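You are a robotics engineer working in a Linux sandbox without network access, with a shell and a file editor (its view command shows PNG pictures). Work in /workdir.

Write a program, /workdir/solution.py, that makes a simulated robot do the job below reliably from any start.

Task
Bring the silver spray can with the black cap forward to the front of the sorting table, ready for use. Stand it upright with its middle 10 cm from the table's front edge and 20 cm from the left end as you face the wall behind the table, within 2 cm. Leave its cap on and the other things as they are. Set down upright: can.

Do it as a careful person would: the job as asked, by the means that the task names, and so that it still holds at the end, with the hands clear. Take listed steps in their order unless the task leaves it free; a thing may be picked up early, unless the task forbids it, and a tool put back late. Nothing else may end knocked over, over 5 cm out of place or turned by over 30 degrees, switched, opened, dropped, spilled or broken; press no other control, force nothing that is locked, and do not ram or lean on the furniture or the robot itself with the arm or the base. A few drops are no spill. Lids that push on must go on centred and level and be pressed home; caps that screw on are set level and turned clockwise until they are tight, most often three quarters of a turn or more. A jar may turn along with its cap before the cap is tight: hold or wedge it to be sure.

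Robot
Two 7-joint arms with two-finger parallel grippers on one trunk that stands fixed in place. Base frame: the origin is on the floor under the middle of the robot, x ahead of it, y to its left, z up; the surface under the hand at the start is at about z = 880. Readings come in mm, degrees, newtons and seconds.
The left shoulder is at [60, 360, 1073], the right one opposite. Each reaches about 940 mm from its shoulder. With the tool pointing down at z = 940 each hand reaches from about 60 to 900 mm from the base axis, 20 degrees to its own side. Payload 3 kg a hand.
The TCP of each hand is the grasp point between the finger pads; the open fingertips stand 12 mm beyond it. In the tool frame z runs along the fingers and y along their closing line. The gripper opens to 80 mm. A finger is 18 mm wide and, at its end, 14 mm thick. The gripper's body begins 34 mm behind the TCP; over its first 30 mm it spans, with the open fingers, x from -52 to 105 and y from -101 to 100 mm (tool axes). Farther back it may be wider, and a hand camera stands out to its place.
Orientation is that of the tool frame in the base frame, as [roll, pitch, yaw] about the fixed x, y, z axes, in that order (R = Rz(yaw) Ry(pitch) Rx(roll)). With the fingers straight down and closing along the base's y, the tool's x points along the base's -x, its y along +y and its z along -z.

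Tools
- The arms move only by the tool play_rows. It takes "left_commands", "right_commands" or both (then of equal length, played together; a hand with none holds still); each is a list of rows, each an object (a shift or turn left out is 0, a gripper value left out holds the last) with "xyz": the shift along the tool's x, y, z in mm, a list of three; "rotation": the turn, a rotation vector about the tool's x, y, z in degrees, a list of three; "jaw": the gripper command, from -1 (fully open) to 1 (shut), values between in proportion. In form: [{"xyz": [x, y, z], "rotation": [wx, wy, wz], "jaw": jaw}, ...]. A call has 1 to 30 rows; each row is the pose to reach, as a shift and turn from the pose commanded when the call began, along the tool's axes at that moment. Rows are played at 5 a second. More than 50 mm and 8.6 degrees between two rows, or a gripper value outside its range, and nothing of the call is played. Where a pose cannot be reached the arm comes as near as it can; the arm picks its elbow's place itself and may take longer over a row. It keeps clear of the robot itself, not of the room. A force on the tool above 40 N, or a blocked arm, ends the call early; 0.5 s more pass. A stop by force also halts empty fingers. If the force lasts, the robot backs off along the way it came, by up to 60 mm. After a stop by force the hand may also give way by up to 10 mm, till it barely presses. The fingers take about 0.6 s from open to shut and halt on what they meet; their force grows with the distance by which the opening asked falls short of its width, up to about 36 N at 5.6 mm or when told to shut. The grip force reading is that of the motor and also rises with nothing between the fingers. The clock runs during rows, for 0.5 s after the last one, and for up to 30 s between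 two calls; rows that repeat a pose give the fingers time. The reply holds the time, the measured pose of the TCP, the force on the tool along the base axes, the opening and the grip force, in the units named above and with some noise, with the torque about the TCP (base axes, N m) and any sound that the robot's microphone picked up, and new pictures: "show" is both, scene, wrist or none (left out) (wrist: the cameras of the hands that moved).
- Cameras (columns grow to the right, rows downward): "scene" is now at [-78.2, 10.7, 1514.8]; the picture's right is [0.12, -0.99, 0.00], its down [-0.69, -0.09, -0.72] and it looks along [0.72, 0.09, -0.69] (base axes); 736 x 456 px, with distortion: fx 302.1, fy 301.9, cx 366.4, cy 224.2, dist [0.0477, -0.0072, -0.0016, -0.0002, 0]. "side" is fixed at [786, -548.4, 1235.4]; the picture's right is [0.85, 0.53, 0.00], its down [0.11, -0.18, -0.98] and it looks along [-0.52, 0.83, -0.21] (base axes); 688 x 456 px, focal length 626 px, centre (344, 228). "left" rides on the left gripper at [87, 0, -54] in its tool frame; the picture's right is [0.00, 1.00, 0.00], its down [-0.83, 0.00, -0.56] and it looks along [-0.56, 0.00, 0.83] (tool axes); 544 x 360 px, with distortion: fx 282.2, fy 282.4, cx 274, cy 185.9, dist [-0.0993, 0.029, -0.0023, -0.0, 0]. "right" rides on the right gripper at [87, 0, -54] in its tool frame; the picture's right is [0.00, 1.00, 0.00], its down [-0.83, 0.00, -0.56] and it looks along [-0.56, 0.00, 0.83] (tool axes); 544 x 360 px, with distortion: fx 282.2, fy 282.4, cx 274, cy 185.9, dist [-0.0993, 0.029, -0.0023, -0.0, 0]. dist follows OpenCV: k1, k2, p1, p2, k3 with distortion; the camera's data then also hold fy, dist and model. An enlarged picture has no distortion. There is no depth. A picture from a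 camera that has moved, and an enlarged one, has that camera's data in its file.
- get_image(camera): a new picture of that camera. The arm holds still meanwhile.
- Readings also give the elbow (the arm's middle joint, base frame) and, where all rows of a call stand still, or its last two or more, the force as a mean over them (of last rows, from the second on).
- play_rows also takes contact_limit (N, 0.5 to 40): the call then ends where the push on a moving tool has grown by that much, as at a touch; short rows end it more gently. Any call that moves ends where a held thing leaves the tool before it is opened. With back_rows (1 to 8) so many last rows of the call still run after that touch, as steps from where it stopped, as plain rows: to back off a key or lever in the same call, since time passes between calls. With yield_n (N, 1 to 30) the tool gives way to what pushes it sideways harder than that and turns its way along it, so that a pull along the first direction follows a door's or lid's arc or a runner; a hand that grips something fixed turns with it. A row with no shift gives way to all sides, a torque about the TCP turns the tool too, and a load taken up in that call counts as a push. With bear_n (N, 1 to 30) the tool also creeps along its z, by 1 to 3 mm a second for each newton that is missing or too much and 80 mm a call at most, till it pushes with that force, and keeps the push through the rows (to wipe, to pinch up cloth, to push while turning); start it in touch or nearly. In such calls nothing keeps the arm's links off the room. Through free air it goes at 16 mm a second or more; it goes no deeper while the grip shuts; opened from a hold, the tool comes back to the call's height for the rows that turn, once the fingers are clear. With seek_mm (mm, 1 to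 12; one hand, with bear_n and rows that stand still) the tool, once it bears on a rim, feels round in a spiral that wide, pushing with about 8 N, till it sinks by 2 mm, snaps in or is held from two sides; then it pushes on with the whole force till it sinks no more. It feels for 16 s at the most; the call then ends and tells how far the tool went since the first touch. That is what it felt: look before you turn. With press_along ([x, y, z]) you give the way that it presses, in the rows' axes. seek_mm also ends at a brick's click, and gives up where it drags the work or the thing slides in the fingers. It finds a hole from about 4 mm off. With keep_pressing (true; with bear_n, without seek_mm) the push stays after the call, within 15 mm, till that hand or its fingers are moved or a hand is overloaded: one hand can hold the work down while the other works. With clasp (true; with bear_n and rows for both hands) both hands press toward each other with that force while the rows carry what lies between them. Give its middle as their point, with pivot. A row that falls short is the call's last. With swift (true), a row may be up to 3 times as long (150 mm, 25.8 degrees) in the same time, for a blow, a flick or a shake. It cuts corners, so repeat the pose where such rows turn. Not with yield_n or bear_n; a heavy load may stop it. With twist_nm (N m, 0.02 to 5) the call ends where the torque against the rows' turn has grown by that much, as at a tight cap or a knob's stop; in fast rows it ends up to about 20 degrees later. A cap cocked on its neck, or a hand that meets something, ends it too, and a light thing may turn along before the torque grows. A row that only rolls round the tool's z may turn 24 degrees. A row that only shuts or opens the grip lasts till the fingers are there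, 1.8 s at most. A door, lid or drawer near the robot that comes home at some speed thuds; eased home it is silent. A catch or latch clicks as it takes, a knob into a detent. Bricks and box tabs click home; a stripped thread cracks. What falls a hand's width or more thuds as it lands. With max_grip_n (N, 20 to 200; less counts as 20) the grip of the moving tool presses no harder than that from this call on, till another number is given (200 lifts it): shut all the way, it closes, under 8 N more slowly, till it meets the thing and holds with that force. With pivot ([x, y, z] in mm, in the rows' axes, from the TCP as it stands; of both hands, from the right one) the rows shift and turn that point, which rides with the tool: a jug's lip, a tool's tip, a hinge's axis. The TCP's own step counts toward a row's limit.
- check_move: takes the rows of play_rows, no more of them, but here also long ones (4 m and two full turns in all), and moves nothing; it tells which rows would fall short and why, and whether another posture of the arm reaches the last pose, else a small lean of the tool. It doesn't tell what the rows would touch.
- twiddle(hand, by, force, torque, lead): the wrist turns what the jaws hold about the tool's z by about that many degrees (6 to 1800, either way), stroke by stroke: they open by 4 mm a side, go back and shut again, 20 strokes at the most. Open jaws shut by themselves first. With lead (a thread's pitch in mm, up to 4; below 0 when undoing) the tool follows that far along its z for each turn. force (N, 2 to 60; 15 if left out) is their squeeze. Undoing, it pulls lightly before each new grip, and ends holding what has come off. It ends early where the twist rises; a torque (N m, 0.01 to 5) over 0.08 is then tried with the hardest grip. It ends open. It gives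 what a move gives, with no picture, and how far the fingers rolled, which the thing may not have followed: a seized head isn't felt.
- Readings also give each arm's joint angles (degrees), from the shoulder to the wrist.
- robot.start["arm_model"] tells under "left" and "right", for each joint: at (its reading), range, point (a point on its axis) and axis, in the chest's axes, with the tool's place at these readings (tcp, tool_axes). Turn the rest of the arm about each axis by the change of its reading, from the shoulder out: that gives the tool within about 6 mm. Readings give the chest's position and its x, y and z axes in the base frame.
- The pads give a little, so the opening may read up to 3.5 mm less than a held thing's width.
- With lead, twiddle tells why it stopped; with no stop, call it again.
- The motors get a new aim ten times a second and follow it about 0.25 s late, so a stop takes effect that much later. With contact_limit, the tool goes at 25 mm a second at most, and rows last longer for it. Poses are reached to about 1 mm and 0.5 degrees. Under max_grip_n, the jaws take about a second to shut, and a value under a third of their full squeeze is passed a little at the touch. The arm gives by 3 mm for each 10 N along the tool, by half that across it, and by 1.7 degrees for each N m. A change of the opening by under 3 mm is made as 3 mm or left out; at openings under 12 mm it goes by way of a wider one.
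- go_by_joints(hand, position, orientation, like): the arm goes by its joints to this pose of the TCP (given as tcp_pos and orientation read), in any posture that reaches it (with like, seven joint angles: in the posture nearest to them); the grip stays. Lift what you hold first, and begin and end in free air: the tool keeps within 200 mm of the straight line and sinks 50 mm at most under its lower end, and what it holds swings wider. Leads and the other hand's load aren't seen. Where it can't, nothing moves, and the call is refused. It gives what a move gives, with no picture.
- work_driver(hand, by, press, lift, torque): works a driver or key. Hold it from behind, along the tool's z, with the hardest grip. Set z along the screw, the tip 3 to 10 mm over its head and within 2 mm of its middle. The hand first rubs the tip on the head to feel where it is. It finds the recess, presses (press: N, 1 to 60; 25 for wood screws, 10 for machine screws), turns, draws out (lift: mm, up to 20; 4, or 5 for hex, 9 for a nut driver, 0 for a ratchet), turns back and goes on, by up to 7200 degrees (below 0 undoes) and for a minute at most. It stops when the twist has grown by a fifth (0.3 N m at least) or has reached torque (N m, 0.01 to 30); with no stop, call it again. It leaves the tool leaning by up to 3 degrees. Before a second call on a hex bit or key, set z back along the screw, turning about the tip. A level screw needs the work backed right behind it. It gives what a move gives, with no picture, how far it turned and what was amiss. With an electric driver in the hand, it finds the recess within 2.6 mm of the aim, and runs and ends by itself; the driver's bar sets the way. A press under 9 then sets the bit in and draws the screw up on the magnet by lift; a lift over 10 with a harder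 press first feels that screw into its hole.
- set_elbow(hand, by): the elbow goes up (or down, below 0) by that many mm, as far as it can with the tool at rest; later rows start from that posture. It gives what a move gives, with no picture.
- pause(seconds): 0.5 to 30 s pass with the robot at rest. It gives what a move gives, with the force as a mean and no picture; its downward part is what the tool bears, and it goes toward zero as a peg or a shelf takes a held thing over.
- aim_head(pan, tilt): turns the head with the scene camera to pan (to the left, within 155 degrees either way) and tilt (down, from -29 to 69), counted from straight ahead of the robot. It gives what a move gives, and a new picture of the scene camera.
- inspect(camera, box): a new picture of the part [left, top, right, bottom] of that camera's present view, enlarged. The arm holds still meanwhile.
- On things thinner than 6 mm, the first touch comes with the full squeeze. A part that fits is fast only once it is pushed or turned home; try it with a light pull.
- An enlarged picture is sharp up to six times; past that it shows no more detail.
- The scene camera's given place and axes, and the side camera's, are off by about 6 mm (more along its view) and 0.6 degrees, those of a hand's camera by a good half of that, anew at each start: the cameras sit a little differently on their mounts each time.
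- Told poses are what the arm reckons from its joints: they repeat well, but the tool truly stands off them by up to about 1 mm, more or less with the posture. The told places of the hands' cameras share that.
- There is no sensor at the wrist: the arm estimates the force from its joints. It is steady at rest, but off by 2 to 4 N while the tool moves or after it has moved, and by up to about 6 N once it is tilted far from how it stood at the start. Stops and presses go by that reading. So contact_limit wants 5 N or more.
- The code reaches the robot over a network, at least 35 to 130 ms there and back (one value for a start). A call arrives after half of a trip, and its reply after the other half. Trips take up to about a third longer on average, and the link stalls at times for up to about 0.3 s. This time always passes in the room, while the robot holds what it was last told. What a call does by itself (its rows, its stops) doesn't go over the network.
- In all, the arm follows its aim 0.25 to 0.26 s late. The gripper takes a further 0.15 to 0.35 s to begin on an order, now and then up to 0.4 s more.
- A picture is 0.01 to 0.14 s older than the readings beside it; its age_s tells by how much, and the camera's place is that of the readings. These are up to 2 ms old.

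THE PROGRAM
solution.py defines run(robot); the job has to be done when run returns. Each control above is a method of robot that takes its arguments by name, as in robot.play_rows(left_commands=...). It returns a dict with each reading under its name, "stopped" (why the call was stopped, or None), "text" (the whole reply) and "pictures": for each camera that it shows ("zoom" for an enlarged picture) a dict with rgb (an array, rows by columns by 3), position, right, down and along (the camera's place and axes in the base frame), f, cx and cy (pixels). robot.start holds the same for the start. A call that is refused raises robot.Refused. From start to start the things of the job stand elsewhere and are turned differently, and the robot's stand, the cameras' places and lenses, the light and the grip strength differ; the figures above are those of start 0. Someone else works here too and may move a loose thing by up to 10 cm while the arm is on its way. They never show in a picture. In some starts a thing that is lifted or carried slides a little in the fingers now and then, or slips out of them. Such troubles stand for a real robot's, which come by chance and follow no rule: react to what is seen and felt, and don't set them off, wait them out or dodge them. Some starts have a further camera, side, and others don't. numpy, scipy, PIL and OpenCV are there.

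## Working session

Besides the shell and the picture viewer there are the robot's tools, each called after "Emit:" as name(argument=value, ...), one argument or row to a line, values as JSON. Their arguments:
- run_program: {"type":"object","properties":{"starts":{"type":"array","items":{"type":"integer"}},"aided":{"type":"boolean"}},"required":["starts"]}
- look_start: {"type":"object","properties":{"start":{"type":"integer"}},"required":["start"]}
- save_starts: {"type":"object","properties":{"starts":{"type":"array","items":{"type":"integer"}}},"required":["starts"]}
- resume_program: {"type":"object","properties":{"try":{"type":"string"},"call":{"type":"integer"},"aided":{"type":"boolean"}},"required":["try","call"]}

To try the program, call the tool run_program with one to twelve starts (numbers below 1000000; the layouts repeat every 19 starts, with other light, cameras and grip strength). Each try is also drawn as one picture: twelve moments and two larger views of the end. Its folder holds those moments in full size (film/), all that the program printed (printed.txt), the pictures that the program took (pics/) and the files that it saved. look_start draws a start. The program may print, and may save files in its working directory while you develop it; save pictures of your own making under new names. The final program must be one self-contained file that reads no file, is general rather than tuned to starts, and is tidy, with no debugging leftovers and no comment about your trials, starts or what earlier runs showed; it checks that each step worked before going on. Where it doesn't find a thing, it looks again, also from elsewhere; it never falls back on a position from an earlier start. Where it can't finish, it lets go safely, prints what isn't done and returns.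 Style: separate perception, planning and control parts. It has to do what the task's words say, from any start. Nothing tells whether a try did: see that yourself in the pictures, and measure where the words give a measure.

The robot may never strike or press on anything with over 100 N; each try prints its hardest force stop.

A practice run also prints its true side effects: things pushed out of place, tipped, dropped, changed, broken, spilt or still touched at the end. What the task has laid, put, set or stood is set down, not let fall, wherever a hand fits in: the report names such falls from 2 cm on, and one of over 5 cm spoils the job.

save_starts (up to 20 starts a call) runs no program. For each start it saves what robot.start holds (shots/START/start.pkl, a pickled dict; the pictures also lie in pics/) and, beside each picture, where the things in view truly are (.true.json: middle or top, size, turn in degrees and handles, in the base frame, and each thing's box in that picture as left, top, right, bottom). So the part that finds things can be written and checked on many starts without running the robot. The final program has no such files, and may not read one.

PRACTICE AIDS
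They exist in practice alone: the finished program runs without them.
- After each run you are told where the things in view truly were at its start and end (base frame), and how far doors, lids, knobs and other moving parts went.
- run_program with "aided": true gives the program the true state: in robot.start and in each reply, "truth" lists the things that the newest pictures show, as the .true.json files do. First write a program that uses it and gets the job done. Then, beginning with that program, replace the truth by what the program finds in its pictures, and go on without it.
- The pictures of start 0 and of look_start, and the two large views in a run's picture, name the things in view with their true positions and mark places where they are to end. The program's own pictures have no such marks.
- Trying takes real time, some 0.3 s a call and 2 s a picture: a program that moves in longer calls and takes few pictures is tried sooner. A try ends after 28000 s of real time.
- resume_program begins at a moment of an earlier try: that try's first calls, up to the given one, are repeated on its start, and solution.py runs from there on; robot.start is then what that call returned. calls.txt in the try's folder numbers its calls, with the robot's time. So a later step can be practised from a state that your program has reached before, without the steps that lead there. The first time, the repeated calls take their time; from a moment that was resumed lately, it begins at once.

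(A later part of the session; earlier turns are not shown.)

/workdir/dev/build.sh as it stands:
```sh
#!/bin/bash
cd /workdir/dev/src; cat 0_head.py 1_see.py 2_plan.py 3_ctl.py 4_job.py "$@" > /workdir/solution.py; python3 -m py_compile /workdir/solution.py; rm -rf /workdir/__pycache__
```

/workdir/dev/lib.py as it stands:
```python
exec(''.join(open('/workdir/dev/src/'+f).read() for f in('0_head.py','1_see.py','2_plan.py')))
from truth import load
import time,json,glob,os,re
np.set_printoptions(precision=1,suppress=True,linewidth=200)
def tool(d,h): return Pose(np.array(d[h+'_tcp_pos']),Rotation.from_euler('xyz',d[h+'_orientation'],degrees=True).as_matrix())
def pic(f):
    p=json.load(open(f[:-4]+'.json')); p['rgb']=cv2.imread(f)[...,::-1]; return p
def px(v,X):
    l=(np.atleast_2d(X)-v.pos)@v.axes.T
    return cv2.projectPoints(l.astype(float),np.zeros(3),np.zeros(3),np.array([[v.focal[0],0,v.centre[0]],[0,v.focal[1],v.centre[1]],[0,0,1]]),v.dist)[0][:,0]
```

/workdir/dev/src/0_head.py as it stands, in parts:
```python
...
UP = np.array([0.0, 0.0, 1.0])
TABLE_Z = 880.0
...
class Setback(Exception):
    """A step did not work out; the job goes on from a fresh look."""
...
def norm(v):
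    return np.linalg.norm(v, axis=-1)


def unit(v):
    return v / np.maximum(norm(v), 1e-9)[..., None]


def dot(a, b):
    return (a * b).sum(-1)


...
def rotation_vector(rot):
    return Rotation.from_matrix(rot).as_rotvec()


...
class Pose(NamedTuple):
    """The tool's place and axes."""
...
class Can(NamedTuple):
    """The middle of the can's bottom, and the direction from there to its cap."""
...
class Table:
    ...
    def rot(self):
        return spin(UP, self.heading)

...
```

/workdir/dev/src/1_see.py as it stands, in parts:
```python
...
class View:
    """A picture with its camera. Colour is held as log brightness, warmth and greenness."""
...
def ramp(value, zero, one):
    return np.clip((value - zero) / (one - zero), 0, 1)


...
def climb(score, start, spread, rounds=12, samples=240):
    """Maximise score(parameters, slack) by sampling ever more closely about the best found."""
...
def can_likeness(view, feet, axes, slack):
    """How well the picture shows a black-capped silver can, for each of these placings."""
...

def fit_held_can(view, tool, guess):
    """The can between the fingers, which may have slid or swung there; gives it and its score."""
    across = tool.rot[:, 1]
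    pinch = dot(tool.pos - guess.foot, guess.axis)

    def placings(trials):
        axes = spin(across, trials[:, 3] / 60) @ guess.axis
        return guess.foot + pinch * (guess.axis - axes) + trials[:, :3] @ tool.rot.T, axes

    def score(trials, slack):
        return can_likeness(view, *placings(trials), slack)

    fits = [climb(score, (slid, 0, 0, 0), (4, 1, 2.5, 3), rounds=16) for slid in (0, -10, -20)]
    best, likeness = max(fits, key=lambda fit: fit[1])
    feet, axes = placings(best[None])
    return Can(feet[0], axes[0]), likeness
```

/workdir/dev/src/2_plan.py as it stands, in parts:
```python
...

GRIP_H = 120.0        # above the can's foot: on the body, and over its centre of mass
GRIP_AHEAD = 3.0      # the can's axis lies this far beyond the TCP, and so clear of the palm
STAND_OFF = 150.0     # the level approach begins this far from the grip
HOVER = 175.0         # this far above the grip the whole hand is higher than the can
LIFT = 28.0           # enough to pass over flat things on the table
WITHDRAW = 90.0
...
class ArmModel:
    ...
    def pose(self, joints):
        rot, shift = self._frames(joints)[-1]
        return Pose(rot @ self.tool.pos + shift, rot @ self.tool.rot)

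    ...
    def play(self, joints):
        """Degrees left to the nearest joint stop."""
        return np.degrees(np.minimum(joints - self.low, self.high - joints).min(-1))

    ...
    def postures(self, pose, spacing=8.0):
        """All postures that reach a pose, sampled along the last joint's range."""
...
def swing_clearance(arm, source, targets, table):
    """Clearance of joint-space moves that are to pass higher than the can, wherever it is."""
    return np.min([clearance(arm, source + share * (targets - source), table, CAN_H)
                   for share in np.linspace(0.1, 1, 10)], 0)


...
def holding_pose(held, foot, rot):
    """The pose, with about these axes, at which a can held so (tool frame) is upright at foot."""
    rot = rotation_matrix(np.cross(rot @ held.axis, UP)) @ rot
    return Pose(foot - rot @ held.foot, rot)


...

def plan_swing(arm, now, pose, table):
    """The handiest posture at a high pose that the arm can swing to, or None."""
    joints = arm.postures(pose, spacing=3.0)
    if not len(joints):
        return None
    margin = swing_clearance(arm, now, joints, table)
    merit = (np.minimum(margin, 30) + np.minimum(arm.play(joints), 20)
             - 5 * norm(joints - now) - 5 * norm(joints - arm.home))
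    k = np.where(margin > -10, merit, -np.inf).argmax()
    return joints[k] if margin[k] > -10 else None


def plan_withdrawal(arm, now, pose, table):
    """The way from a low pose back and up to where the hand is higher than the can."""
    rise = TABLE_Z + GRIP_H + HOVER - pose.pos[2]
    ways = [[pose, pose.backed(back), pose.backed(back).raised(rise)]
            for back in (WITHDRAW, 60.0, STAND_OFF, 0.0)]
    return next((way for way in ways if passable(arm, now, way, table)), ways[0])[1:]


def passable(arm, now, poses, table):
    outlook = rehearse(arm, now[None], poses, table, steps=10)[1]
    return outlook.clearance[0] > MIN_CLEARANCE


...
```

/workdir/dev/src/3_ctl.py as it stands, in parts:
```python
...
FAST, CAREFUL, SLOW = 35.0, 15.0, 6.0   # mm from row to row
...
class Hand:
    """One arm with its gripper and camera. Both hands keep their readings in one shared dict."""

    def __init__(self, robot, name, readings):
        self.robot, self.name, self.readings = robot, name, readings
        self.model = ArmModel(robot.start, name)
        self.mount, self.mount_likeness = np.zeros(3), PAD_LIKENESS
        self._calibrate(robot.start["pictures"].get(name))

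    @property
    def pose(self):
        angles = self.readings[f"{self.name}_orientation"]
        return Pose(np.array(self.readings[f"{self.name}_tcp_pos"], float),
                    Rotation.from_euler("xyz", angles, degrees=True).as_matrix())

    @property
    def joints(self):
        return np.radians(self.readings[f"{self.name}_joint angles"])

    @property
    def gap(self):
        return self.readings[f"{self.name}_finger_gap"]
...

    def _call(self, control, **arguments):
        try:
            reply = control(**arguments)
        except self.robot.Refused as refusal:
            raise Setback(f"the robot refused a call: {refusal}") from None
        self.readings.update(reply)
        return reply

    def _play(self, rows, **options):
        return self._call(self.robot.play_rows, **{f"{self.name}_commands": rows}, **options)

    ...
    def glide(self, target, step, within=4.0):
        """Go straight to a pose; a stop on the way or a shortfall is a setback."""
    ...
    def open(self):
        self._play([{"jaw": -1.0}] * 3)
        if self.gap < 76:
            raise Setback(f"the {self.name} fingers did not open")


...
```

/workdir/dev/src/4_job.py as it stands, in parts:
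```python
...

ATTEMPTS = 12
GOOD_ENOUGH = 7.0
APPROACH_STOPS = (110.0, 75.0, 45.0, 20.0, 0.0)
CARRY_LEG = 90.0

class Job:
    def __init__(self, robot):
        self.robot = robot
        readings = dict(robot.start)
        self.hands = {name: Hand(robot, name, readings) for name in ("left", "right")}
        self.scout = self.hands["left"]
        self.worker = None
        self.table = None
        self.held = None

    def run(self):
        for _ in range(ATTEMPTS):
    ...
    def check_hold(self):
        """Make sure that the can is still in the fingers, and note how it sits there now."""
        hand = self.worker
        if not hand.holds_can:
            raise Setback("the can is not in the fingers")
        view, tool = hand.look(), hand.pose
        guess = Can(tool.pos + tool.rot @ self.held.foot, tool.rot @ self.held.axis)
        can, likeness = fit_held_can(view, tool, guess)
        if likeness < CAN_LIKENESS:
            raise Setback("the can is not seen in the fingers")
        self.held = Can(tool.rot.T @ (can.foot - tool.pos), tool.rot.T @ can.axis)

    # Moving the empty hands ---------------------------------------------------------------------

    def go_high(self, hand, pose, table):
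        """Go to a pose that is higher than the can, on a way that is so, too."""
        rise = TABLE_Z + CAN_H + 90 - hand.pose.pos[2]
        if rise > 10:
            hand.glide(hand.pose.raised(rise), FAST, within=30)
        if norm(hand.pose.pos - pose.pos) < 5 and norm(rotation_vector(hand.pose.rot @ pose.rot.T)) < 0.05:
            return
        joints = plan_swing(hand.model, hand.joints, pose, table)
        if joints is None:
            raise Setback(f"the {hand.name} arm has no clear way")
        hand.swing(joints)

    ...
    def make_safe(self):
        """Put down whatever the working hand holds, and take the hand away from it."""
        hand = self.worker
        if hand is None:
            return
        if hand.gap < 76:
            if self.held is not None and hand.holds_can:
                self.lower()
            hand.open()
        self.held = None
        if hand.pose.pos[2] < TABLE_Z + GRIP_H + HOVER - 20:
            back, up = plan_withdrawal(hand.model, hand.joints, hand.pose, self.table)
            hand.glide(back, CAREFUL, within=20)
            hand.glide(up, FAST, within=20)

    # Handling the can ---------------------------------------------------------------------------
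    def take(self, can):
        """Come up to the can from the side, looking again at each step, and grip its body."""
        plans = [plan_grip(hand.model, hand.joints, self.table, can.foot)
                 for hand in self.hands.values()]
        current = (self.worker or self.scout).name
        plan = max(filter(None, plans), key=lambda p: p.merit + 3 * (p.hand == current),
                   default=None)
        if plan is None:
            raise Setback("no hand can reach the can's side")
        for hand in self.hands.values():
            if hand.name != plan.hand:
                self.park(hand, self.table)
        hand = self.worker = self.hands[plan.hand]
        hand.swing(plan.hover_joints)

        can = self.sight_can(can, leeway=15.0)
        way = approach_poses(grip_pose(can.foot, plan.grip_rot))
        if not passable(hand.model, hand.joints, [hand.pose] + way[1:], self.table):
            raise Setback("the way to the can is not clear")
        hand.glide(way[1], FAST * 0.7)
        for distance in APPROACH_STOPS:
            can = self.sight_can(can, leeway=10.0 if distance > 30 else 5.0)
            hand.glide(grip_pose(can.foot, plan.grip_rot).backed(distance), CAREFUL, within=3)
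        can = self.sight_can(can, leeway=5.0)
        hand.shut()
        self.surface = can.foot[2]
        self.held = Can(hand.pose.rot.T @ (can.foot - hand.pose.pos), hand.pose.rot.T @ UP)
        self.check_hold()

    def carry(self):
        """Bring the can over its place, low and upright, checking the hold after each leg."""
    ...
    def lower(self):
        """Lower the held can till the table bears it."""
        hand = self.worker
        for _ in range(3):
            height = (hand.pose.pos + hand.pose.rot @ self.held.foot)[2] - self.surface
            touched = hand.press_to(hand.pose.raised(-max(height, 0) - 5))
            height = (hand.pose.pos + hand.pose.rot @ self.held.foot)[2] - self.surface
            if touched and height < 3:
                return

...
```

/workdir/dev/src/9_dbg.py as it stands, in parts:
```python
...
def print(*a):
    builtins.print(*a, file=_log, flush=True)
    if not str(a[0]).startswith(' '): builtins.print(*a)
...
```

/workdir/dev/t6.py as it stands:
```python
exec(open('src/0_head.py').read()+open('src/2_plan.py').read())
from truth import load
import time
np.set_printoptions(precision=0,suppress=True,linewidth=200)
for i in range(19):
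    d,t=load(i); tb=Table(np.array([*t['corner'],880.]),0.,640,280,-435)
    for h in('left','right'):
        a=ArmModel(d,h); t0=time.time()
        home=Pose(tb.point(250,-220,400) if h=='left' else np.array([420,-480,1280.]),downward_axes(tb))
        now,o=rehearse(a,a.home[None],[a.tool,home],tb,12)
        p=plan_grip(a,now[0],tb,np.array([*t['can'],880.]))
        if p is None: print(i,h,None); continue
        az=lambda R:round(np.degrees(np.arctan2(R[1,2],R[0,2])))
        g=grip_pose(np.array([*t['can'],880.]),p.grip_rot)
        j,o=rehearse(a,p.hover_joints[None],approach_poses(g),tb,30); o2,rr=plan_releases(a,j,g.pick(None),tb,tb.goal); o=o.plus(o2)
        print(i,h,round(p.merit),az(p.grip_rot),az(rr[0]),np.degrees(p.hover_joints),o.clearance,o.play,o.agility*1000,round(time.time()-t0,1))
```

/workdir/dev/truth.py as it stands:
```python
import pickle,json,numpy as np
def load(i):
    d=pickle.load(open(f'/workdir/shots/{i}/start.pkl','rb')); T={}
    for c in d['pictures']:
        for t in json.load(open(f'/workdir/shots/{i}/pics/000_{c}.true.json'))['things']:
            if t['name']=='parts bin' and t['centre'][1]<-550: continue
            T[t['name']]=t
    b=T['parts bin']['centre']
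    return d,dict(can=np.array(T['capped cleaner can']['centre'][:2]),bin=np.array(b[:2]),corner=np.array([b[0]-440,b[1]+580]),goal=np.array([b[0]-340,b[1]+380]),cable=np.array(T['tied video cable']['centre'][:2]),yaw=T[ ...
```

View /workdir/pics/o.png

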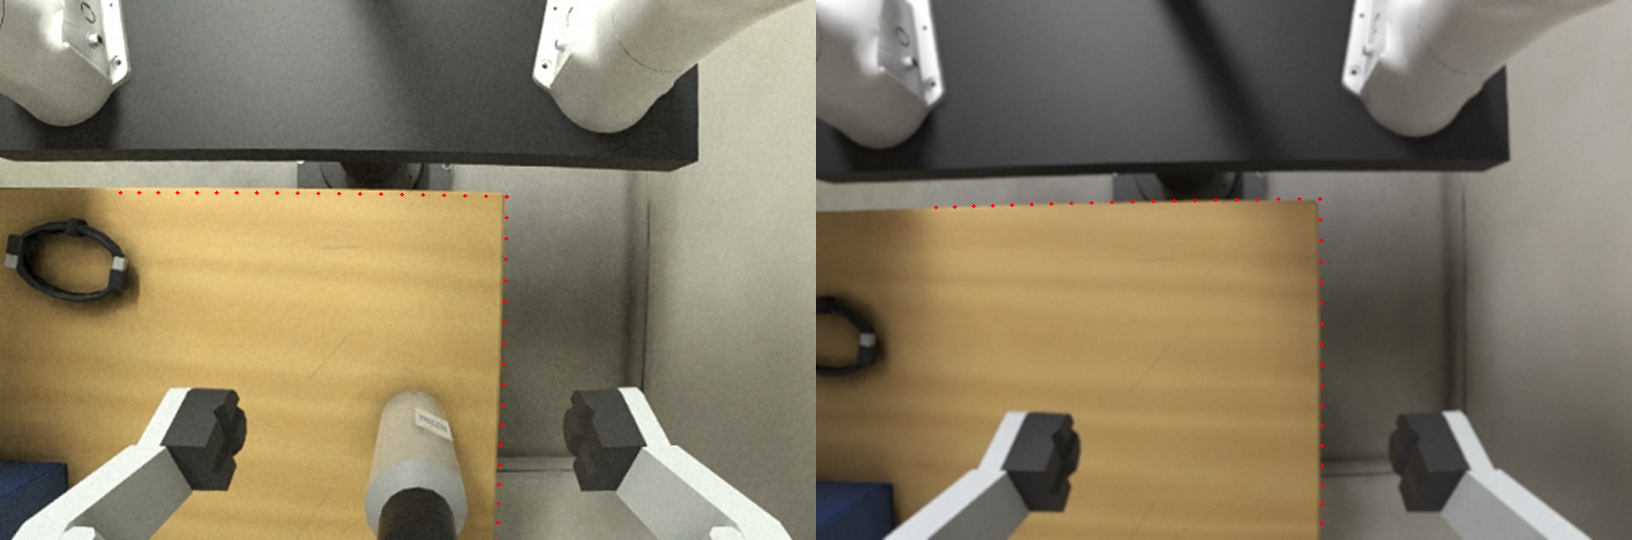

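```bash
cd /workdir/dev; python3 - <<'E'
import re
def sub(f,a,b):
    s=open(f).read(); assert s.count(a)==1,(f,a,s.count(a)); open(f,'w').write(s.replace(a,b))
s=open('src/1_see.py').read()
i=s.index('def fit_held_can')
open('src/1_see.py','w').write(s[:i]+'''def fit_held_can(view, tool, guess):
    """The can between the fingers, which may have slid or swung there; gives it and its score."""
    grip_height = dot(tool.pos - guess.foot, guess.axis)
    pinch = guess.foot + grip_height * guess.axis
    sideways = tool.rot.T[1:]

    def placings(trials):
        slide, shift, lean = trials[:, :1], trials[:, 1:3], trials[:, 3:]
        axes = unit(guess.axis + np.radians(lean) @ sideways)
        return pinch + shift @ sideways - (grip_height + slide) * axes, axes

    def score(trials, slack):
        return can_likeness(view, *placings(trials), slack)

    fits = [climb(score, np.zeros(5), (3, 1, 2, 1, 2), rounds=14)]
    fits += [climb(score, (slide, 0, 0, 0, 0), (5, 1.5, 4, 4, 7), rounds=18)
             for slide in (10, 20, 30)]
    best, likeness = max(fits, key=lambda fit: fit[1])
    feet, axes = placings(best[None])
    return Can(feet[0], axes[0]), likeness


''')
sub('src/2_plan.py','GRIP_H = 120.0 ','GRIP_H = 110.0 ')
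sub('src/2_plan.py','HOVER = 175.0 ','HOVER = 185.0 ')
sub('src/2_plan.py','LIFT = 28.0 ','LIFT = 27.0 ')
s=open('src/2_plan.py').read()
i,j=s.index('def plan_swing'),s.index('def plan_withdrawal')
open('src/2_plan.py','w').write(s[:i]+'''def plan_swing(arm, now, pose, table):
    """The handiest posture that the arm can swing to, at a high pose or short of it; or None."""
    homeward = unit((arm.points[0] - pose.pos) * (1, 1, 0))
    for shortfall in np.arange(0.0, 200.0, 30.0):
        joints = arm.postures(Pose(pose.pos + shortfall * homeward, pose.rot), spacing=3.0)
        margin = swing_clearance(arm, now, joints, table)
        joints, margin = joints[margin > -10], margin[margin > -10]
        if len(joints):
            merit = (np.minimum(margin, 30) + np.minimum(arm.play(joints), 20)
                     - 5 * norm(joints - now) - 5 * norm(joints - arm.home))
            return joints[merit.argmax()]
    return None


'''+s[j:])
E
cat > t11.py <<'E'
from lib import *
for f,m,tru in (('007_start2/pics/030',(2.4,-2.1,.8),0),('007_start2/pics/032',(2.4,-2.1,.8),(797,-158,965)),('007_start2/pics/074',(2.4,-2.1,.8),(416,-29,991)),('007_start2/pics/076',(2.4,-2.1,.8),(348,-4,966)),('007_start14/pics/035',(-3.3,1.5,-.2),(405,62,963))):
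    p=pic('/workdir/runs/'+f+'_left.png')
    ax=np.array([p['right'],p['down'],p['along']]); 
    a=np.radians(34); L=np.array([[0,1,0],[-np.cos(a),0,-np.sin(a)],[-np.sin(a),0,np.cos(a)]])
    R=ax.T@L; P=Pose(np.array(p['position'])-R@(87,0,-54),R)
    v=View(p,R@np.array(m)); t=time.time()
    c,s=fit_held_can(v,P,Can(P.pos+R@(-120,0,2),R[:,0]))
    print(f,c.middle-tru,round(c.tilt,1),round(s,2),R.T@(c.foot-P.pos),time.time()-t)
E
python3 t11.py; python3 t6.py | tail -25
```

```text
007_start2/pics/030 [ 798.5 -158.6  963.1] 0.7 0.73 [-120.2   -1.2    1.2] 0.4136219024658203
007_start2/pics/032 [ 18.7 -11.4  25.6] 19.0 0.38 [-117.   -14.9   46.9] 0.39577245712280273
007_start2/pics/074 [0.3 0.1 0.5] 0.2 0.69 [-120.1   -0.7    2.5] 0.3915877342224121
007_start2/pics/076 [ -4.6 -28.8   4.6] 20.3 0.5 [-136.8  -35.2   49.1] 0.39768123626708984
007_start14/pics/035 [-0.3  0.5  1.4] 0.7 0.8 [-147.6   -2.    10. ] 0.39482879638671875
6 right 55 -5 -5 [  50.   26.  -24.   91. -116.   37.  -46.] [34.] [24.] [41.] 1.1
7 left 68 5 5 [ 47. -29.  26. 153. -89.  71. -52.] [52.] [18.] [157.] 2.4
7 right 69 -5 -20 [ 25. -20.  50. 140. -85.  71. -52.] [52.] [27.] [97.] 2.3
8 left 68 -5 10 [ 66.  -3.  14. 130. -99.  78. -52.] [51.] [28.] [202.] 2.2
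8 right 68 -25 -10 [ 28. -35.  43. 153. -71.  77. -57.] [52.] [19.] [83.] 2.2
9 left 68 0 15 [  38.   -5.   -9.  129. -135.   44.  -36.] [52.] [17.] [179.] 2.2
9 right 69 0 0 [  45.   16.    2.  104. -116.   54.  -51.] [52.] [29.] [125.] 2.1
10 left 68 0 0 [  16.   -6.   28.  131. -119.   53.  -43.] [52.] [18.] [121.] 2.3
10 right 69 0 0 [  22.   -4.   24.  129. -119.   54.  -45.] [52.] [19.] [133.] 2.2
11 left 67 -15 15 [  70.   -7.  -27.  130. -138.   44.  -36.] [41.] [17.] [172.] 2.3
11 right 68 -15 0 [  39.   -2.   11.  128. -105.   70.  -51.] [41.] [27.] [182.] 2.3
12 left 68 0 0 [  28.  -22.   21.  147. -113.   53.  -43.] [52.] [18.] [139.] 2.3
12 right 69 0 0 [  30.   -9.   28.  134. -108.   62.  -48.] [52.] [19.] [136.] 2.3
13 left 66 -70 -100 [  8.  11.  18. 112. 116.  51.  47.] [42.] [23.] [141.] 2.1
13 right 54 -50 -20 [  -4.   38.   69.  103. -112.  124.  -62.] [28.] [34.] [121.] 2.0
14 left 68 20 20 [ 34. -33.  42. 152. -72.  79. -56.] [42.] [20.] [98.] 2.4
14 right 69 0 -15 [ 57.  -6.  26. 132. -92.  83. -52.] [48.] [30.] [182.] 2.6
15 left 68 0 0 [ 40. -38.  37. 156. -83.  62. -54.] [52.] [16.] [99.] 2.7
15 right 69 0 0 [ 73. -23.  10. 150. -92.  81. -52.] [52.] [18.] [189.] 2.4
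16 left 68 0 0 [  23.   22.   17.   97. -125.   49.  -52.] [42.] [19.] [79.] 1.9
16 right 66 0 0 [ -89.  -36.  105.  102. -127.   19.  -16.] [42.] [18.] [74.] 2.2
17 left 67 -20 -20 [  41.   -0.   20.  125. -123.   52.  -44.] [42.] [15.] [169.] 2.2
17 right 68 -25 -25 [ 29. -27.  22. 152. -92.  71. -52.] [46.] [19.] [164.] 2.4
18 left 66 -65 -80 [ 23.  19.   7. 100. 123.  43.  46.] [41.] [18.] [90.] 2.0
18 right 57 -50 -50 [  -4.   30.   58.  102. -108.  111.  -61.] [31.] [39.] [132.] 2.1
```

```bash
cd /workdir/dev; python3 - <<'E'
def sub(f,a,b):
    s=open(f).read(); assert s.count(a)==1,(f,a,s.count(a)); open(f,'w').write(s.replace(a,b))
sub('src/1_see.py','''    def score(trials, slack):
        return can_likeness(view, *placings(trials), slack)

    fits = [climb(score, np.zeros(5)''','''    def score(trials, slack):
        between_pads = ramp(abs(trials[:, 1]), 8, 4) * ramp(abs(trials[:, 2]), 25, 12)
        return between_pads * can_likeness(view, *placings(trials), slack)

    fits = [climb(score, np.zeros(5)''')
f='src/4_job.py'
sub(f,'ATTEMPTS = 12\nGOOD_ENOUGH = 7.0','ATTEMPTS = 16\nGOOD_ENOUGH = 8.0')
sub(f,'CARRY_LEG = 90.0','CARRY_LEG = 40.0\nMAX_SLIDE, MAX_TILT = 10.0, 5.0')
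sub(f,'        self.held = None\n\n    def run','        self.held = None        # the can in the working hand\'s tool frame\n        self.surface = TABLE_Z  # the height at which the can was seen standing\n\n    def run')
sub(f,'''        self.held = Can(tool.rot.T @ (can.foot - tool.pos), tool.rot.T @ can.axis)

''','''        self.held = Can(tool.rot.T @ (can.foot - tool.pos), tool.rot.T @ can.axis)
        if -self.held.foot @ self.held.axis > GRIP_H + MAX_SLIDE or can.tilt > MAX_TILT:
            raise Setback("the can has slid in the fingers")

''')
sub(f,'''        if norm(hand.pose.pos - pose.pos) < 5 and norm(rotation_vector(hand.pose.rot @ pose.rot.T)) < 0.05:
            return
''','')
sub(f,'''        if hand.gap < 76:
            if self.held is not None and hand.holds_can:
                self.lower()
            hand.open()
        self.held = None
        if hand.pose.pos[2] < TABLE_Z + GRIP_H + HOVER - 20:
            back, up = plan_withdrawal(hand.model, hand.joints, hand.pose, self.table)
            hand.glide(back, CAREFUL, within=20)
            hand.glide(up, FAST, within=20)
''','''        if not hand.is_empty:
            if self.held is not None:
                self.lower()
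            hand.open()
        self.held = None
        if hand.pose.pos[2] < TABLE_Z + GRIP_H + HOVER - 20:
            back, up = plan_withdrawal(hand.model, hand.joints, hand.pose, self.table)
            hand.glide(back, CAREFUL, within=20)
            hand.glide(up, FAST, within=20)
        hand.open()
''')
sub(f,'''        """Lower the held can till the table bears it."""
        hand = self.worker
''','''        """Bring the held can upright, and lower it till the table bears it."""
        hand = self.worker
        foot = hand.pose.pos + hand.pose.rot @ self.held.foot
        above = np.append(foot[:2], self.surface + 6)
        upright = holding_pose(self.held, above, hand.pose.rot)
        if passable(hand.model, hand.joints, [hand.pose, upright], self.table):
            hand.glide(upright, SLOW)
''')
sub(f,'''        self.check_hold()
        hand.glide(holding_pose(self.held, target + 6 * UP, last.rot), SLOW)
''','''        self.check_hold()
        hand.glide(holding_pose(self.held, target + 6 * UP, last.rot), SLOW)
''')
f='src/3_ctl.py'
sub(f,'''    def _call(self''','''    @property
    def is_empty(self):
        return not 10 < self.gap < 76

    def _call(self''')
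sub(f,'''        self._play([{"jaw": -1.0}] * 3)
''','''        if self.gap < 76:
            self._play([{"jaw": -1.0}] * 3)
''')
E
python3 t11.py; ./build.sh 9_dbg.py
```

```text
007_start2/pics/030 [ 798.5 -158.6  963.1] 0.7 0.73 [-120.2   -1.2    1.2] 0.39243650436401367
007_start2/pics/032 [ 18.6 -11.4  25.5] 18.9 0.38 [-117.1  -14.9   46.8] 0.39647507667541504
007_start2/pics/074 [0.3 0.1 0.5] 0.2 0.69 [-120.1   -0.7    2.5] 0.39980125427246094
007_start2/pics/076 [ -4.6 -28.8   4.6] 20.3 0.5 [-136.8  -35.2   49.1] 0.3895761966705322
007_start14/pics/035 [-0.3  0.5  1.4] 0.7 0.8 [-147.6   -2.    10. ] 0.3892655372619629
```

Emit:
run_program(
  starts=[0,6,2,14,13,16],
  aided=true,
)

```text
start 0: the program ran to its end; ended at 52 s after 45 calls; force stops 0; side effects: none; picture: runs/008_start0/film.png
truly, at the start (base frame, mm): capped cleaner can middle [520.0, 29.0, 962.0], turned -82.0 degrees; can cap middle [520.0, 29.0, 1063.0], turned -82.0 degrees; tied video cable middle [470.0, -253.0, 889.0], turned -100.0 degrees; parts bin middle [780.0, -380.0, 950.0], turned -90.0 degrees
truly, at the end (base frame, mm): capped cleaner can middle [439.0, -3.0, 962.0], turned -82.0 degrees; laptop battery middle [460.0, -500.0, 890.0], turned -75.0 degrees; tied video cable middle [470.0, -253.0, 889.0], turned -100.0 degrees
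Done: the can stands 2 mm from its place, with its cap on.
END [438.1  -1.5 880. ] (array([439.,  -3., 962.]), 0)

start 6: the program ran to its end; ended at 107 s after 93 calls; force stops 0; side effects: none; picture: runs/008_start6/film.png
truly, at the start (base frame, mm): capped cleaner can middle [927.0, -21.0, 962.0], turned -168.0 degrees; tied video cable middle [470.0, -130.0, 889.0], turned -100.0 degrees; parts bin middle [780.0, -380.0, 950.0], turned -90.0 degrees; laptop battery middle [460.0, -500.0, 890.0], turned -75.0 degrees; can cap middle [927.0, -21.0, 1063.0], turned -168.0 degrees
truly, at the end (base frame, mm): capped cleaner can middle [441.0, -2.0, 962.0], turned -168.0 degrees; laptop battery middle [460.0, -500.0, 890.0], turned -75.0 degrees
Setback: the can has slid in the fingers.
Done: the can stands 4 mm from its place, with its cap on.
END [439.3  -1.3 880. ] (array([441.,  -2., 962.]), 0)

start 2: the program ran to its end; ended at 68 s after 66 calls; force stops 0; side effects: none; picture: runs/008_start2/film.png
truly, at the start (base frame, mm): capped cleaner can middle [799.0, -159.0, 962.0], turned -113.0 degrees; sorting table top [560.0, -500.0, 880.0], turned -180.0 degrees; parts bin middle [680.0, -380.0, 950.0], turned -90.0 degrees; tied video cable middle [370.0, -298.0, 889.0], turned -100.0 degrees; can cap middle [799.0, -159.0, 1063.0], turned -113.0 degrees; laptop battery middle [360.0, -500.0, 890.0], turned -75.0 degrees; parts bin middle [680.0, -710.0, 950.0], turned -90.0 degrees
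truly, at the end (base frame, mm): capped cleaner can middle [339.0, -2.0, 962.0], turned 177.0 degrees; sorting table top [560.0, -500.0, 880.0], turned -180.0 degrees; laptop battery middle [360.0, -500.0, 890.0], turned -75.0 degrees; tied video cable middle [370.0, -298.0, 889.0], turned -100.0 degrees
Done: the can stands 3 mm from its place, with its cap on.
END [340.2  -2.  880. ] (array([339.,  -2., 962.]), 0)

start 14: the program ran to its end; ended at 60 s after 50 calls; force stops 0; side effects: none; picture: runs/008_start14/film.png
truly, at the start (base frame, mm): capped cleaner can middle [463.0, 117.0, 962.0], turned -115.0 degrees; can cap middle [463.0, 117.0, 1063.0], turned -115.0 degrees; parts bin middle [680.0, -380.0, 950.0], turned -90.0 degrees; tied video cable middle [315.0, -220.0, 889.0], turned -100.0 degrees
truly, at the end (base frame, mm): capped cleaner can middle [334.0, -5.0, 962.0], turned -133.0 degrees; laptop battery middle [360.0, -500.0, 890.0], turned -75.0 degrees
Done: the can stands 4 mm from its place, with its cap on.
END [335.3  -3.  880. ] (array([334.,  -5., 962.]), 0)

start 13: the program ran to its end; ended at 65 s after 57 calls; force stops 0; side effects: none; picture: runs/008_start13/film.png
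truly, at the start (base frame, mm): capped cleaner can middle [706.0, -165.0, 962.0], turned 139.0 degrees; sorting table top [610.0, -500.0, 880.0], turned -180.0 degrees; can cap middle [706.0, -165.0, 1063.0], turned 139.0 degrees; tied video cable middle [420.0, -304.0, 889.0], turned -100.0 degrees; parts bin middle [730.0, -380.0, 950.0], turned -90.0 degrees; laptop battery middle [410.0, -500.0, 890.0], turned -75.0 degrees
truly, at the end (base frame, mm): capped cleaner can middle [389.0, -4.0, 962.0], turned 109.0 degrees; laptop battery middle [410.0, -500.0, 890.0], turned -75.0 degrees; tied video cable middle [420.0, -304.0, 889.0], turned -100.0 degrees
Done: the can stands 5 mm from its place, with its cap on.
END [388.3  -1.7 880. ] (array([389.,  -4., 962.]), 0)

start 16: the program ran to its end; ended at 76 s after 67 calls; force stops 0; side effects: none; picture: runs/008_start16/film.png
truly, at the start (base frame, mm): capped cleaner can middle [876.0, -48.0, 962.0], turned -77.0 degrees; sorting table top [610.0, -500.0, 880.0], turned -180.0 degrees; parts bin middle [730.0, -380.0, 950.0], turned -90.0 degrees; tied video cable middle [420.0, -302.0, 889.0], turned -100.0 degrees; can cap middle [876.0, -48.0, 1063.0], turned -77.0 degrees; laptop battery middle [410.0, -500.0, 890.0], turned -75.0 degrees
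truly, at the end (base frame, mm): capped cleaner can middle [392.0, -2.0, 962.0], turned -77.0 degrees; sorting table top [610.0, -500.0, 880.0], turned -180.0 degrees; laptop battery middle [410.0, -500.0, 890.0], turned -75.0 degrees; tied video cable middle [420.0, -302.0, 889.0], turned -100.0 degrees
Done: the can stands 3 mm from its place, with its cap on.
END [390.8  -2.1 880. ] (array([392.,  -2., 962.]), 0)
```

```bash
cd /workdir/runs; cut -c1-200 008_start6/log.txt | sed -n '1,200p' | grep -v fit_standing
```

```text
  rough_table [324.8 200.5 880. ] -1.00 deg depth inf bins inf -inf
      1.3 r R [ 572.5 -286.4 1170.4] [  5.  -8.   3. 113.   0.  75.   8.] [-0.1, 0.0, 0.0] 80.0 None   
      3.6 r J [ 420.7 -469.2 1280. ] [ -4. -31.  -9. 118.  -5.  93. -11.] [-0.7, -0.4, -0.5] 80.0 None  off 0 
      5.3 l J [ 473.1  164.3 1183.5] [ 39.  -9. -17. 110.   9.  95.  21.] [-1.0, 2.4, 1.9] 80.0 None  off 3 
      6.9 l J [ 443.4  118.4 1189.8] [ 60.   1. -36.  99.  15. 111.  25.] [-0.3, 3.1, 1.7] 80.0 None  off 13 
  measure_corner [337.5 197.8 880. ] 0.50 deg depth inf bins inf -inf
      9.1 l J [ 605.    -3.2 1269.4] [ 45.  25. -18.  56.   7. 101.  31.] [-1.7, 1.3, -0.4] 80.0 None  off 1 
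  measure_surroundings [337.5 197.8 880. ] 0.50 deg depth 636 bins 279 -435
  find_standing_can [930.  -22.  960.1] tilt 0.0 s 0.73 err [ 3.  -1.  -1.9] truetilt 0
  plan_grip None
  plan_grip ('right', 48, -4, array([  59.,   30.,  -37.,   90., -114.,   32.,  -43.]))
      13.2 l J [ 572.   282.3 1316.6] [ 34.  -5. -24.  87.  -2.  97.  13.] [0.1, -1.1, -0.7] 80.0 clr 269  off 5 
      14.9 l J [ 419.5  469.2 1279.6] [ 11. -33. -19. 118. -10.  94.  -6.] [-1.7, -0.4, 1.4] 80.0 clr 217  off 1 
      17.3 r J [ 600.1 -492.4 1269.4] [ 15. -11. -16. 109. -40.  72. -22.] [-1.5, 0.2, -1.1] 80.0 clr 196  off 2 
      19.0 r J [ 762.2 -318.1 1263.1] [ 34.   9. -23.  99. -78.  53. -32.] [-1.7, -1.3, 0.5] 80.0 clr 157  off 5 
      20.6 r J [ 777.   -10.1 1172.8] [  58.   29.  -35.   90. -114.   33.  -43.] [-1.9, -2.7, 2.1] 80.0 clr 144  off 2 
      23.6 r R [775.8  -8.7 989.9] [  57.   44.  -31.   92. -122.   42.  -24.] [-2.2, -1.6, 1.5] 80.0 clr 52   
      25.5 r R [814.5 -11.9 989.6] [  52.   49.  -30.   83. -121.   39.  -26.] [-2.4, -2.2, 0.3] 80.0 clr 51   
      27.2 r R [848.3 -14.  990.5] [  47.   54.  -29.   73. -119.   35.  -29.] [-1.2, -1.5, 0.6] 80.0 clr 53   
      28.6 r R [880.6 -18.  989.8] [  42.   60.  -28.   63. -115.   33.  -33.] [-3.1, -1.8, 1.2] 80.0 clr 53   
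      30.1 r R [905.1 -18.7 990.7] [  37.   65.  -26.   52. -112.   30.  -39.] [-0.5, -2.0, 0.1] 80.0 clr 48   
      31.5 r R [925.  -21.2 989.7] [  32.   72.  -22.   39. -106.   28.  -48.] [-1.4, -1.1, 0.6] 80.0 clr 31   
      33.3 r R [924.4 -20.9 989.9] [  32.   72.  -22.   39. -106.   28.  -48.] [-3.2, -1.3, 1.3] 63.2 clr 32   
  fit_held_can ('[926.2 -20.  961.8] tilt 1.3 s 0.69 err [ 0.2  1.  -1.2] truetilt 0', array([-110.6,   -2.2,    0.4]), 63.2)
      35.8 r R [ 922.5  -19.3 1016.6] [  33.   68.  -23.   42. -106.   28.  -48.] [-2.1, -2.6, -3.0] 63.2 clr 34   
  fit_held_can ('[924.6 -19.5 977.1] tilt 0.4 s 0.77 err [-0.4  0.5  0.1] truetilt 1', array([-122. ,   -1.2,    1.1]), 63.2)
Setback: the can has slid in the fingers.
      37.4 r R [ 923.2  -19.6 1008.2] [  33.   70.  -23.   41. -106.   28.  -48.] [-1.0, -1.8, -2.0] 63.2 clr 33   
      39.1 r R [ 923.2  -19.6 1002.7] [  33.   70.  -23.   41. -107.   28.  -48.] [-2.3, -1.9, 1.4] 63.2 clr 33 stopped in row 5 (right hand): the force on the tool changed by as much as was asked; th
      40.7 r R [ 923.2  -19.6 1002.7] [  33.   70.  -23.   41. -107.   28.  -48.] [-2.3, -1.8, 1.7] 80.0 clr 33   
      43.0 r R [ 833.4  -13.4 1001.4] [  50.   51.  -31.   78. -120.   37.  -28.] [-1.4, -0.8, 0.6] 80.0 clr 62   
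      45.0 r R [ 833.6  -11.6 1174.1] [  49.   38.  -31.   75. -110.   28.  -48.] [-2.1, -1.4, -0.3] 80.0 clr 123   
  find_standing_can [927.  -20.6 961.7] tilt 0.0 s 0.66 err [ 1.   0.4 -0.3] truetilt 0
  plan_grip None
  plan_grip ('right', 53, -4, array([  45.,   25.,  -18.,   91., -118.,   38.,  -47.]))
      47.9 l J [ 420.2  470.  1280.3] [ 11. -33. -19. 118. -10.  94.  -5.] [-0.2, -0.8, -0.2] 80.0 clr 217  off 1 
      49.2 r J [ 774.4   -9.1 1174.6] [  45.   25.  -17.   91. -118.   39.  -47.] [-1.2, -1.9, 0.2] 80.0 clr 142  off 1 
      52.1 r R [774.9  -7.2 990.2] [  45.   40.  -15.   94. -128.   49.  -28.] [-1.6, -1.1, 0.8] 80.0 clr 52   
      53.7 r R [813.6 -11.2 989.2] [  42.   46.  -15.   84. -127.   45.  -30.] [-3.2, -0.5, 0.7] 80.0 clr 51   
      55.3 r R [848.6 -13.7 990.8] [  38.   51.  -15.   74. -126.   41.  -33.] [-2.6, -1.6, 0.8] 80.0 clr 53   
      57.1 r R [878.6 -17.  989.7] [  35.   57.  -14.   64. -123.   38.  -36.] [-2.4, -1.3, 1.2] 80.0 clr 48   
      58.7 r R [904.1 -19.7 990.1] [  31.   63.  -13.   53. -120.   35.  -42.] [-2.3, 0.0, 0.7] 80.0 clr 40   
      60.1 r R [923.4 -20.8 989.8] [  28.   70.  -11.   41. -117.   32.  -48.] [-3.6, -2.3, 0.5] 80.0 clr 29   
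      62.1 r R [923.3 -20.7 990. ] [  28.   70.  -11.   41. -117.   32.  -48.] [-4.0, -1.6, 0.7] 63.2 clr 30   
  fit_held_can ('[925.4 -20.5 961.4] tilt 1.2 s 0.70 err [-0.6  0.5 -1.6] truetilt 0', array([-111.1,   -0.3,   -0.1]), 63.2)
      64.6 r R [ 921.2  -20.  1016.2] [  29.   66.  -12.   44. -117.   32.  -48.] [-2.1, -1.8, -1.9] 63.2 clr 33   
  fit_held_can ('[923.  -20.1 987.9] tilt 0.4 s 0.70 err [-1.  -0.1 -1.1] truetilt 1', array([-110.8,   -0.1,   -1. ]), 63.2)
      67.3 r R [ 885.5  -18.2 1016.5] [  35.   56.  -16.   63. -123.   37.  -37.] [-2.6, -1.6, -1.6] 63.2 clr 47   
  fit_held_can ('[887.9 -18.2 988.3] tilt 0.1 s 0.70 err [-1.1 -0.2 -0.7] truetilt 2', array([-110.7,   -0.2,   -0.7]), 63.2)
      69.3 r R [ 846.2  -17.2 1017.5] [  40.   48.  -17.   76. -126.   41.  -33.] [-1.7, -2.4, -3.1] 63.2 clr 63   
  fit_held_can ('[848.1 -17.1 989.4] tilt 0.2 s 0.71 err [-0.9 -0.1 -1.6] truetilt 1', array([-110.6,   -0.3,   -1. ]), 63.2)
      71.2 r R [ 809.8  -15.6 1016.7] [  43.   42.  -17.   86. -128.   46.  -29.] [-0.6, -3.2, -2.2] 63.2 clr 70   
  fit_held_can ('[812.9 -15.8 988.5] tilt 0.8 s 0.71 err [-0.1  0.2 -0.5] truetilt 2', array([-110.8,    0. ,    0.6]), 63.2)
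      73.1 r R [ 772.9  -14.4 1017. ] [  46.   37.  -17.   95. -128.   48.  -28.] [-2.3, -1.2, -1.4] 63.2 clr 78   
  fit_held_can ('[774.7 -14.5 988.5] tilt 0.7 s 0.71 err [-1.3  0.5 -0.5] truetilt 1', array([-111. ,    0. ,   -0.5]), 63.2)
      75.1 r R [ 734.6  -13.5 1017.5] [  49.   32.  -17.  104. -129.   53.  -27.] [-2.0, -1.5, -2.9] 63.2 clr 75   
  fit_held_can ('[736.7 -13.3 988.7] tilt 0.2 s 0.71 err [-1.3  0.7 -1.3] truetilt 1', array([-111.3,   -0.3,   -1. ]), 63.2)
      77.0 r R [ 698.5  -11.1 1017. ] [  52.   28.  -17.  111. -128.   57.  -27.] [-1.9, -1.4, -1.8] 63.2 clr 75   
  fit_held_can ('[700.6 -11.2 988.6] tilt 0.1 s 0.72 err [-1.4 -0.2 -1.4] truetilt 1', array([-110.9,   -0.1,   -0.9]), 63.2)
      79.0 r R [ 660.8   -9.5 1017.8] [  54.   23.  -16.  117. -126.   60.  -27.] [-1.6, -1.1, -2.7] 63.2 clr 78   
  fit_held_can ('[662.7  -9.6 989.4] tilt 0.4 s 0.71 err [-1.3  0.4 -0.6] truetilt 1', array([-111. ,   -0. ,   -0.5]), 63.2)
      80.9 r R [ 623.2   -8.3 1017.2] [  57.   20.  -15.  123. -125.   64.  -27.] [-2.1, -1.1, -1.7] 63.2 clr 75   
  fit_held_can ('[625.5  -8.3 988.7] tilt 0.1 s 0.69 err [-1.5  0.7 -1.3] truetilt 1', array([-111.1,   -0.1,   -0.4]), 63.2)
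      82.9 r R [ 586.4   -7.3 1017.7] [  59.   16.  -13.  129. -123.   67.  -27.] [-1.1, -0.2, -2.3] 63.2 clr 77   
  fit_held_can ('[589.   -7.3 989.5] tilt 0.6 s 0.70 err [ 0.  -0.3 -1.5] truetilt 1', array([-110.7,   -0.1,    0.5]), 63.2)
      84.8 r R [ 548.1   -5.7 1017.5] [  61.   12.  -11.  134. -121.   70.  -27.] [-2.6, -1.9, -2.7] 63.2 clr 78   
  fit_held_can ('[550.4  -5.6 989. ] tilt 0.4 s 0.70 err [-0.6  0.4 -1. ] truetilt 1', array([-111. ,   -0.2,   -0.3]), 63.2)
      86.8 r R [ 511.8   -4.7 1018.1] [  63.   10.   -9.  138. -118.   74.  -27.] [-2.8, -1.1, -2.7] 63.2 clr 79   
  fit_held_can ('[513.9  -4.9 989.7] tilt 0.4 s 0.70 err [-1.1  0.1 -1.3] truetilt 1', array([-110.9,    0.3,   -0.6]), 63.2)
      88.7 r R [ 473.9   -2.  1018.1] [  65.    7.   -6.  142. -114.   77.  -28.] [-2.0, -0.9, -2.1] 63.2 clr 78   
  fit_held_can ('[476.2  -2.1 989.7] tilt 0.1 s 0.70 err [-0.8 -0.1 -0.3] truetilt 1', array([-111. ,   -0.1,   -0.4]), 63.2)
      90.7 r R [ 437.1   -1.9 1017.4] [  67.    5.   -4.  145. -110.   80.  -28.] [-3.7, -0.4, -2.2] 63.2 clr 78   
  fit_held_can ('[439.5  -1.9 988.9] tilt 0.2 s 0.70 err [-0.5  0.1 -1.1] truetilt 1', array([-111.1,   -0.3,   -0.2]), 63.2)
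      92.7 r R [ 437.4   -0.8 1000.9] [  67.    7.   -4.  145. -110.   81.  -26.] [-2.3, -1.9, -1.8] 63.2 clr 62   
  fit_held_can ('[439.6  -0.7 972.3] tilt 0.1 s 0.70 err [-1.4  0.3 -1.7] truetilt 1', array([-111.1,   -0.2,   -0.6]), 63.2)
      94.0 r R [436.4  -1.4 997.1] [  67.    8.   -3.  145. -110.   81.  -26.] [-1.6, -1.2, -2.7] 63.2 clr 58   
      94.9 r R [436.4  -1.4 996.6] [  67.    8.   -3.  145. -110.   81.  -25.] [-1.7, -1.0, -2.2] 63.2 clr 57   
      96.5 r R [437.1  -1.7 990.5] [  67.    9.   -3.  144. -110.   81.  -24.] [-3.2, -2.4, -0.2] 63.2 clr 51 stopped in row 4 (right hand): the force on the tool changed by as much as was asked; the 
      98.1 r R [437.   -1.7 990.5] [  67.    9.   -3.  144. -110.   81.  -24.] [-3.6, -2.1, 0.8] 80.0 clr 51   
      100.3 r R [347.2   5.  988.4] [ 73.   6.   4. 149. -98.  88. -24.] [-1.5, -1.8, 0.7] 80.0 clr 62   
      102.3 r R [ 347.1    5.8 1173.2] [ 73. -20.   3. 148. -96.  83. -51.] [-1.6, -1.8, 0.0] 80.0 clr 133   
  find_standing_can [443.1  -1.5 961. ] tilt 0.0 s 0.78 err [ 2.1  0.5 -1. ] truetilt 0
      104.7 r J [ 469.4 -287.  1204.7] [ 38. -26.  -5. 133. -52.  87. -30.] [-1.5, -0.1, -0.1] 80.0 clr 205  off 2 
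      106.5 r J [ 420.2 -470.  1280.1] [  6. -33. -16. 118.  -8.  94.  -8.] [-0.7, 0.7, -0.1] 80.0 clr 228  off 1 
Done: the can stands 4 mm from its place, with its cap on.
 mounts [(array([ 2. , -4.7,  5.9]), np.float32(0.98)), (array([-1.8,  0.8,  4.5]), np.float32(0.95))]
END [439.3  -1.3 880. ] (array([441.,  -2., 962.]), 0)
```

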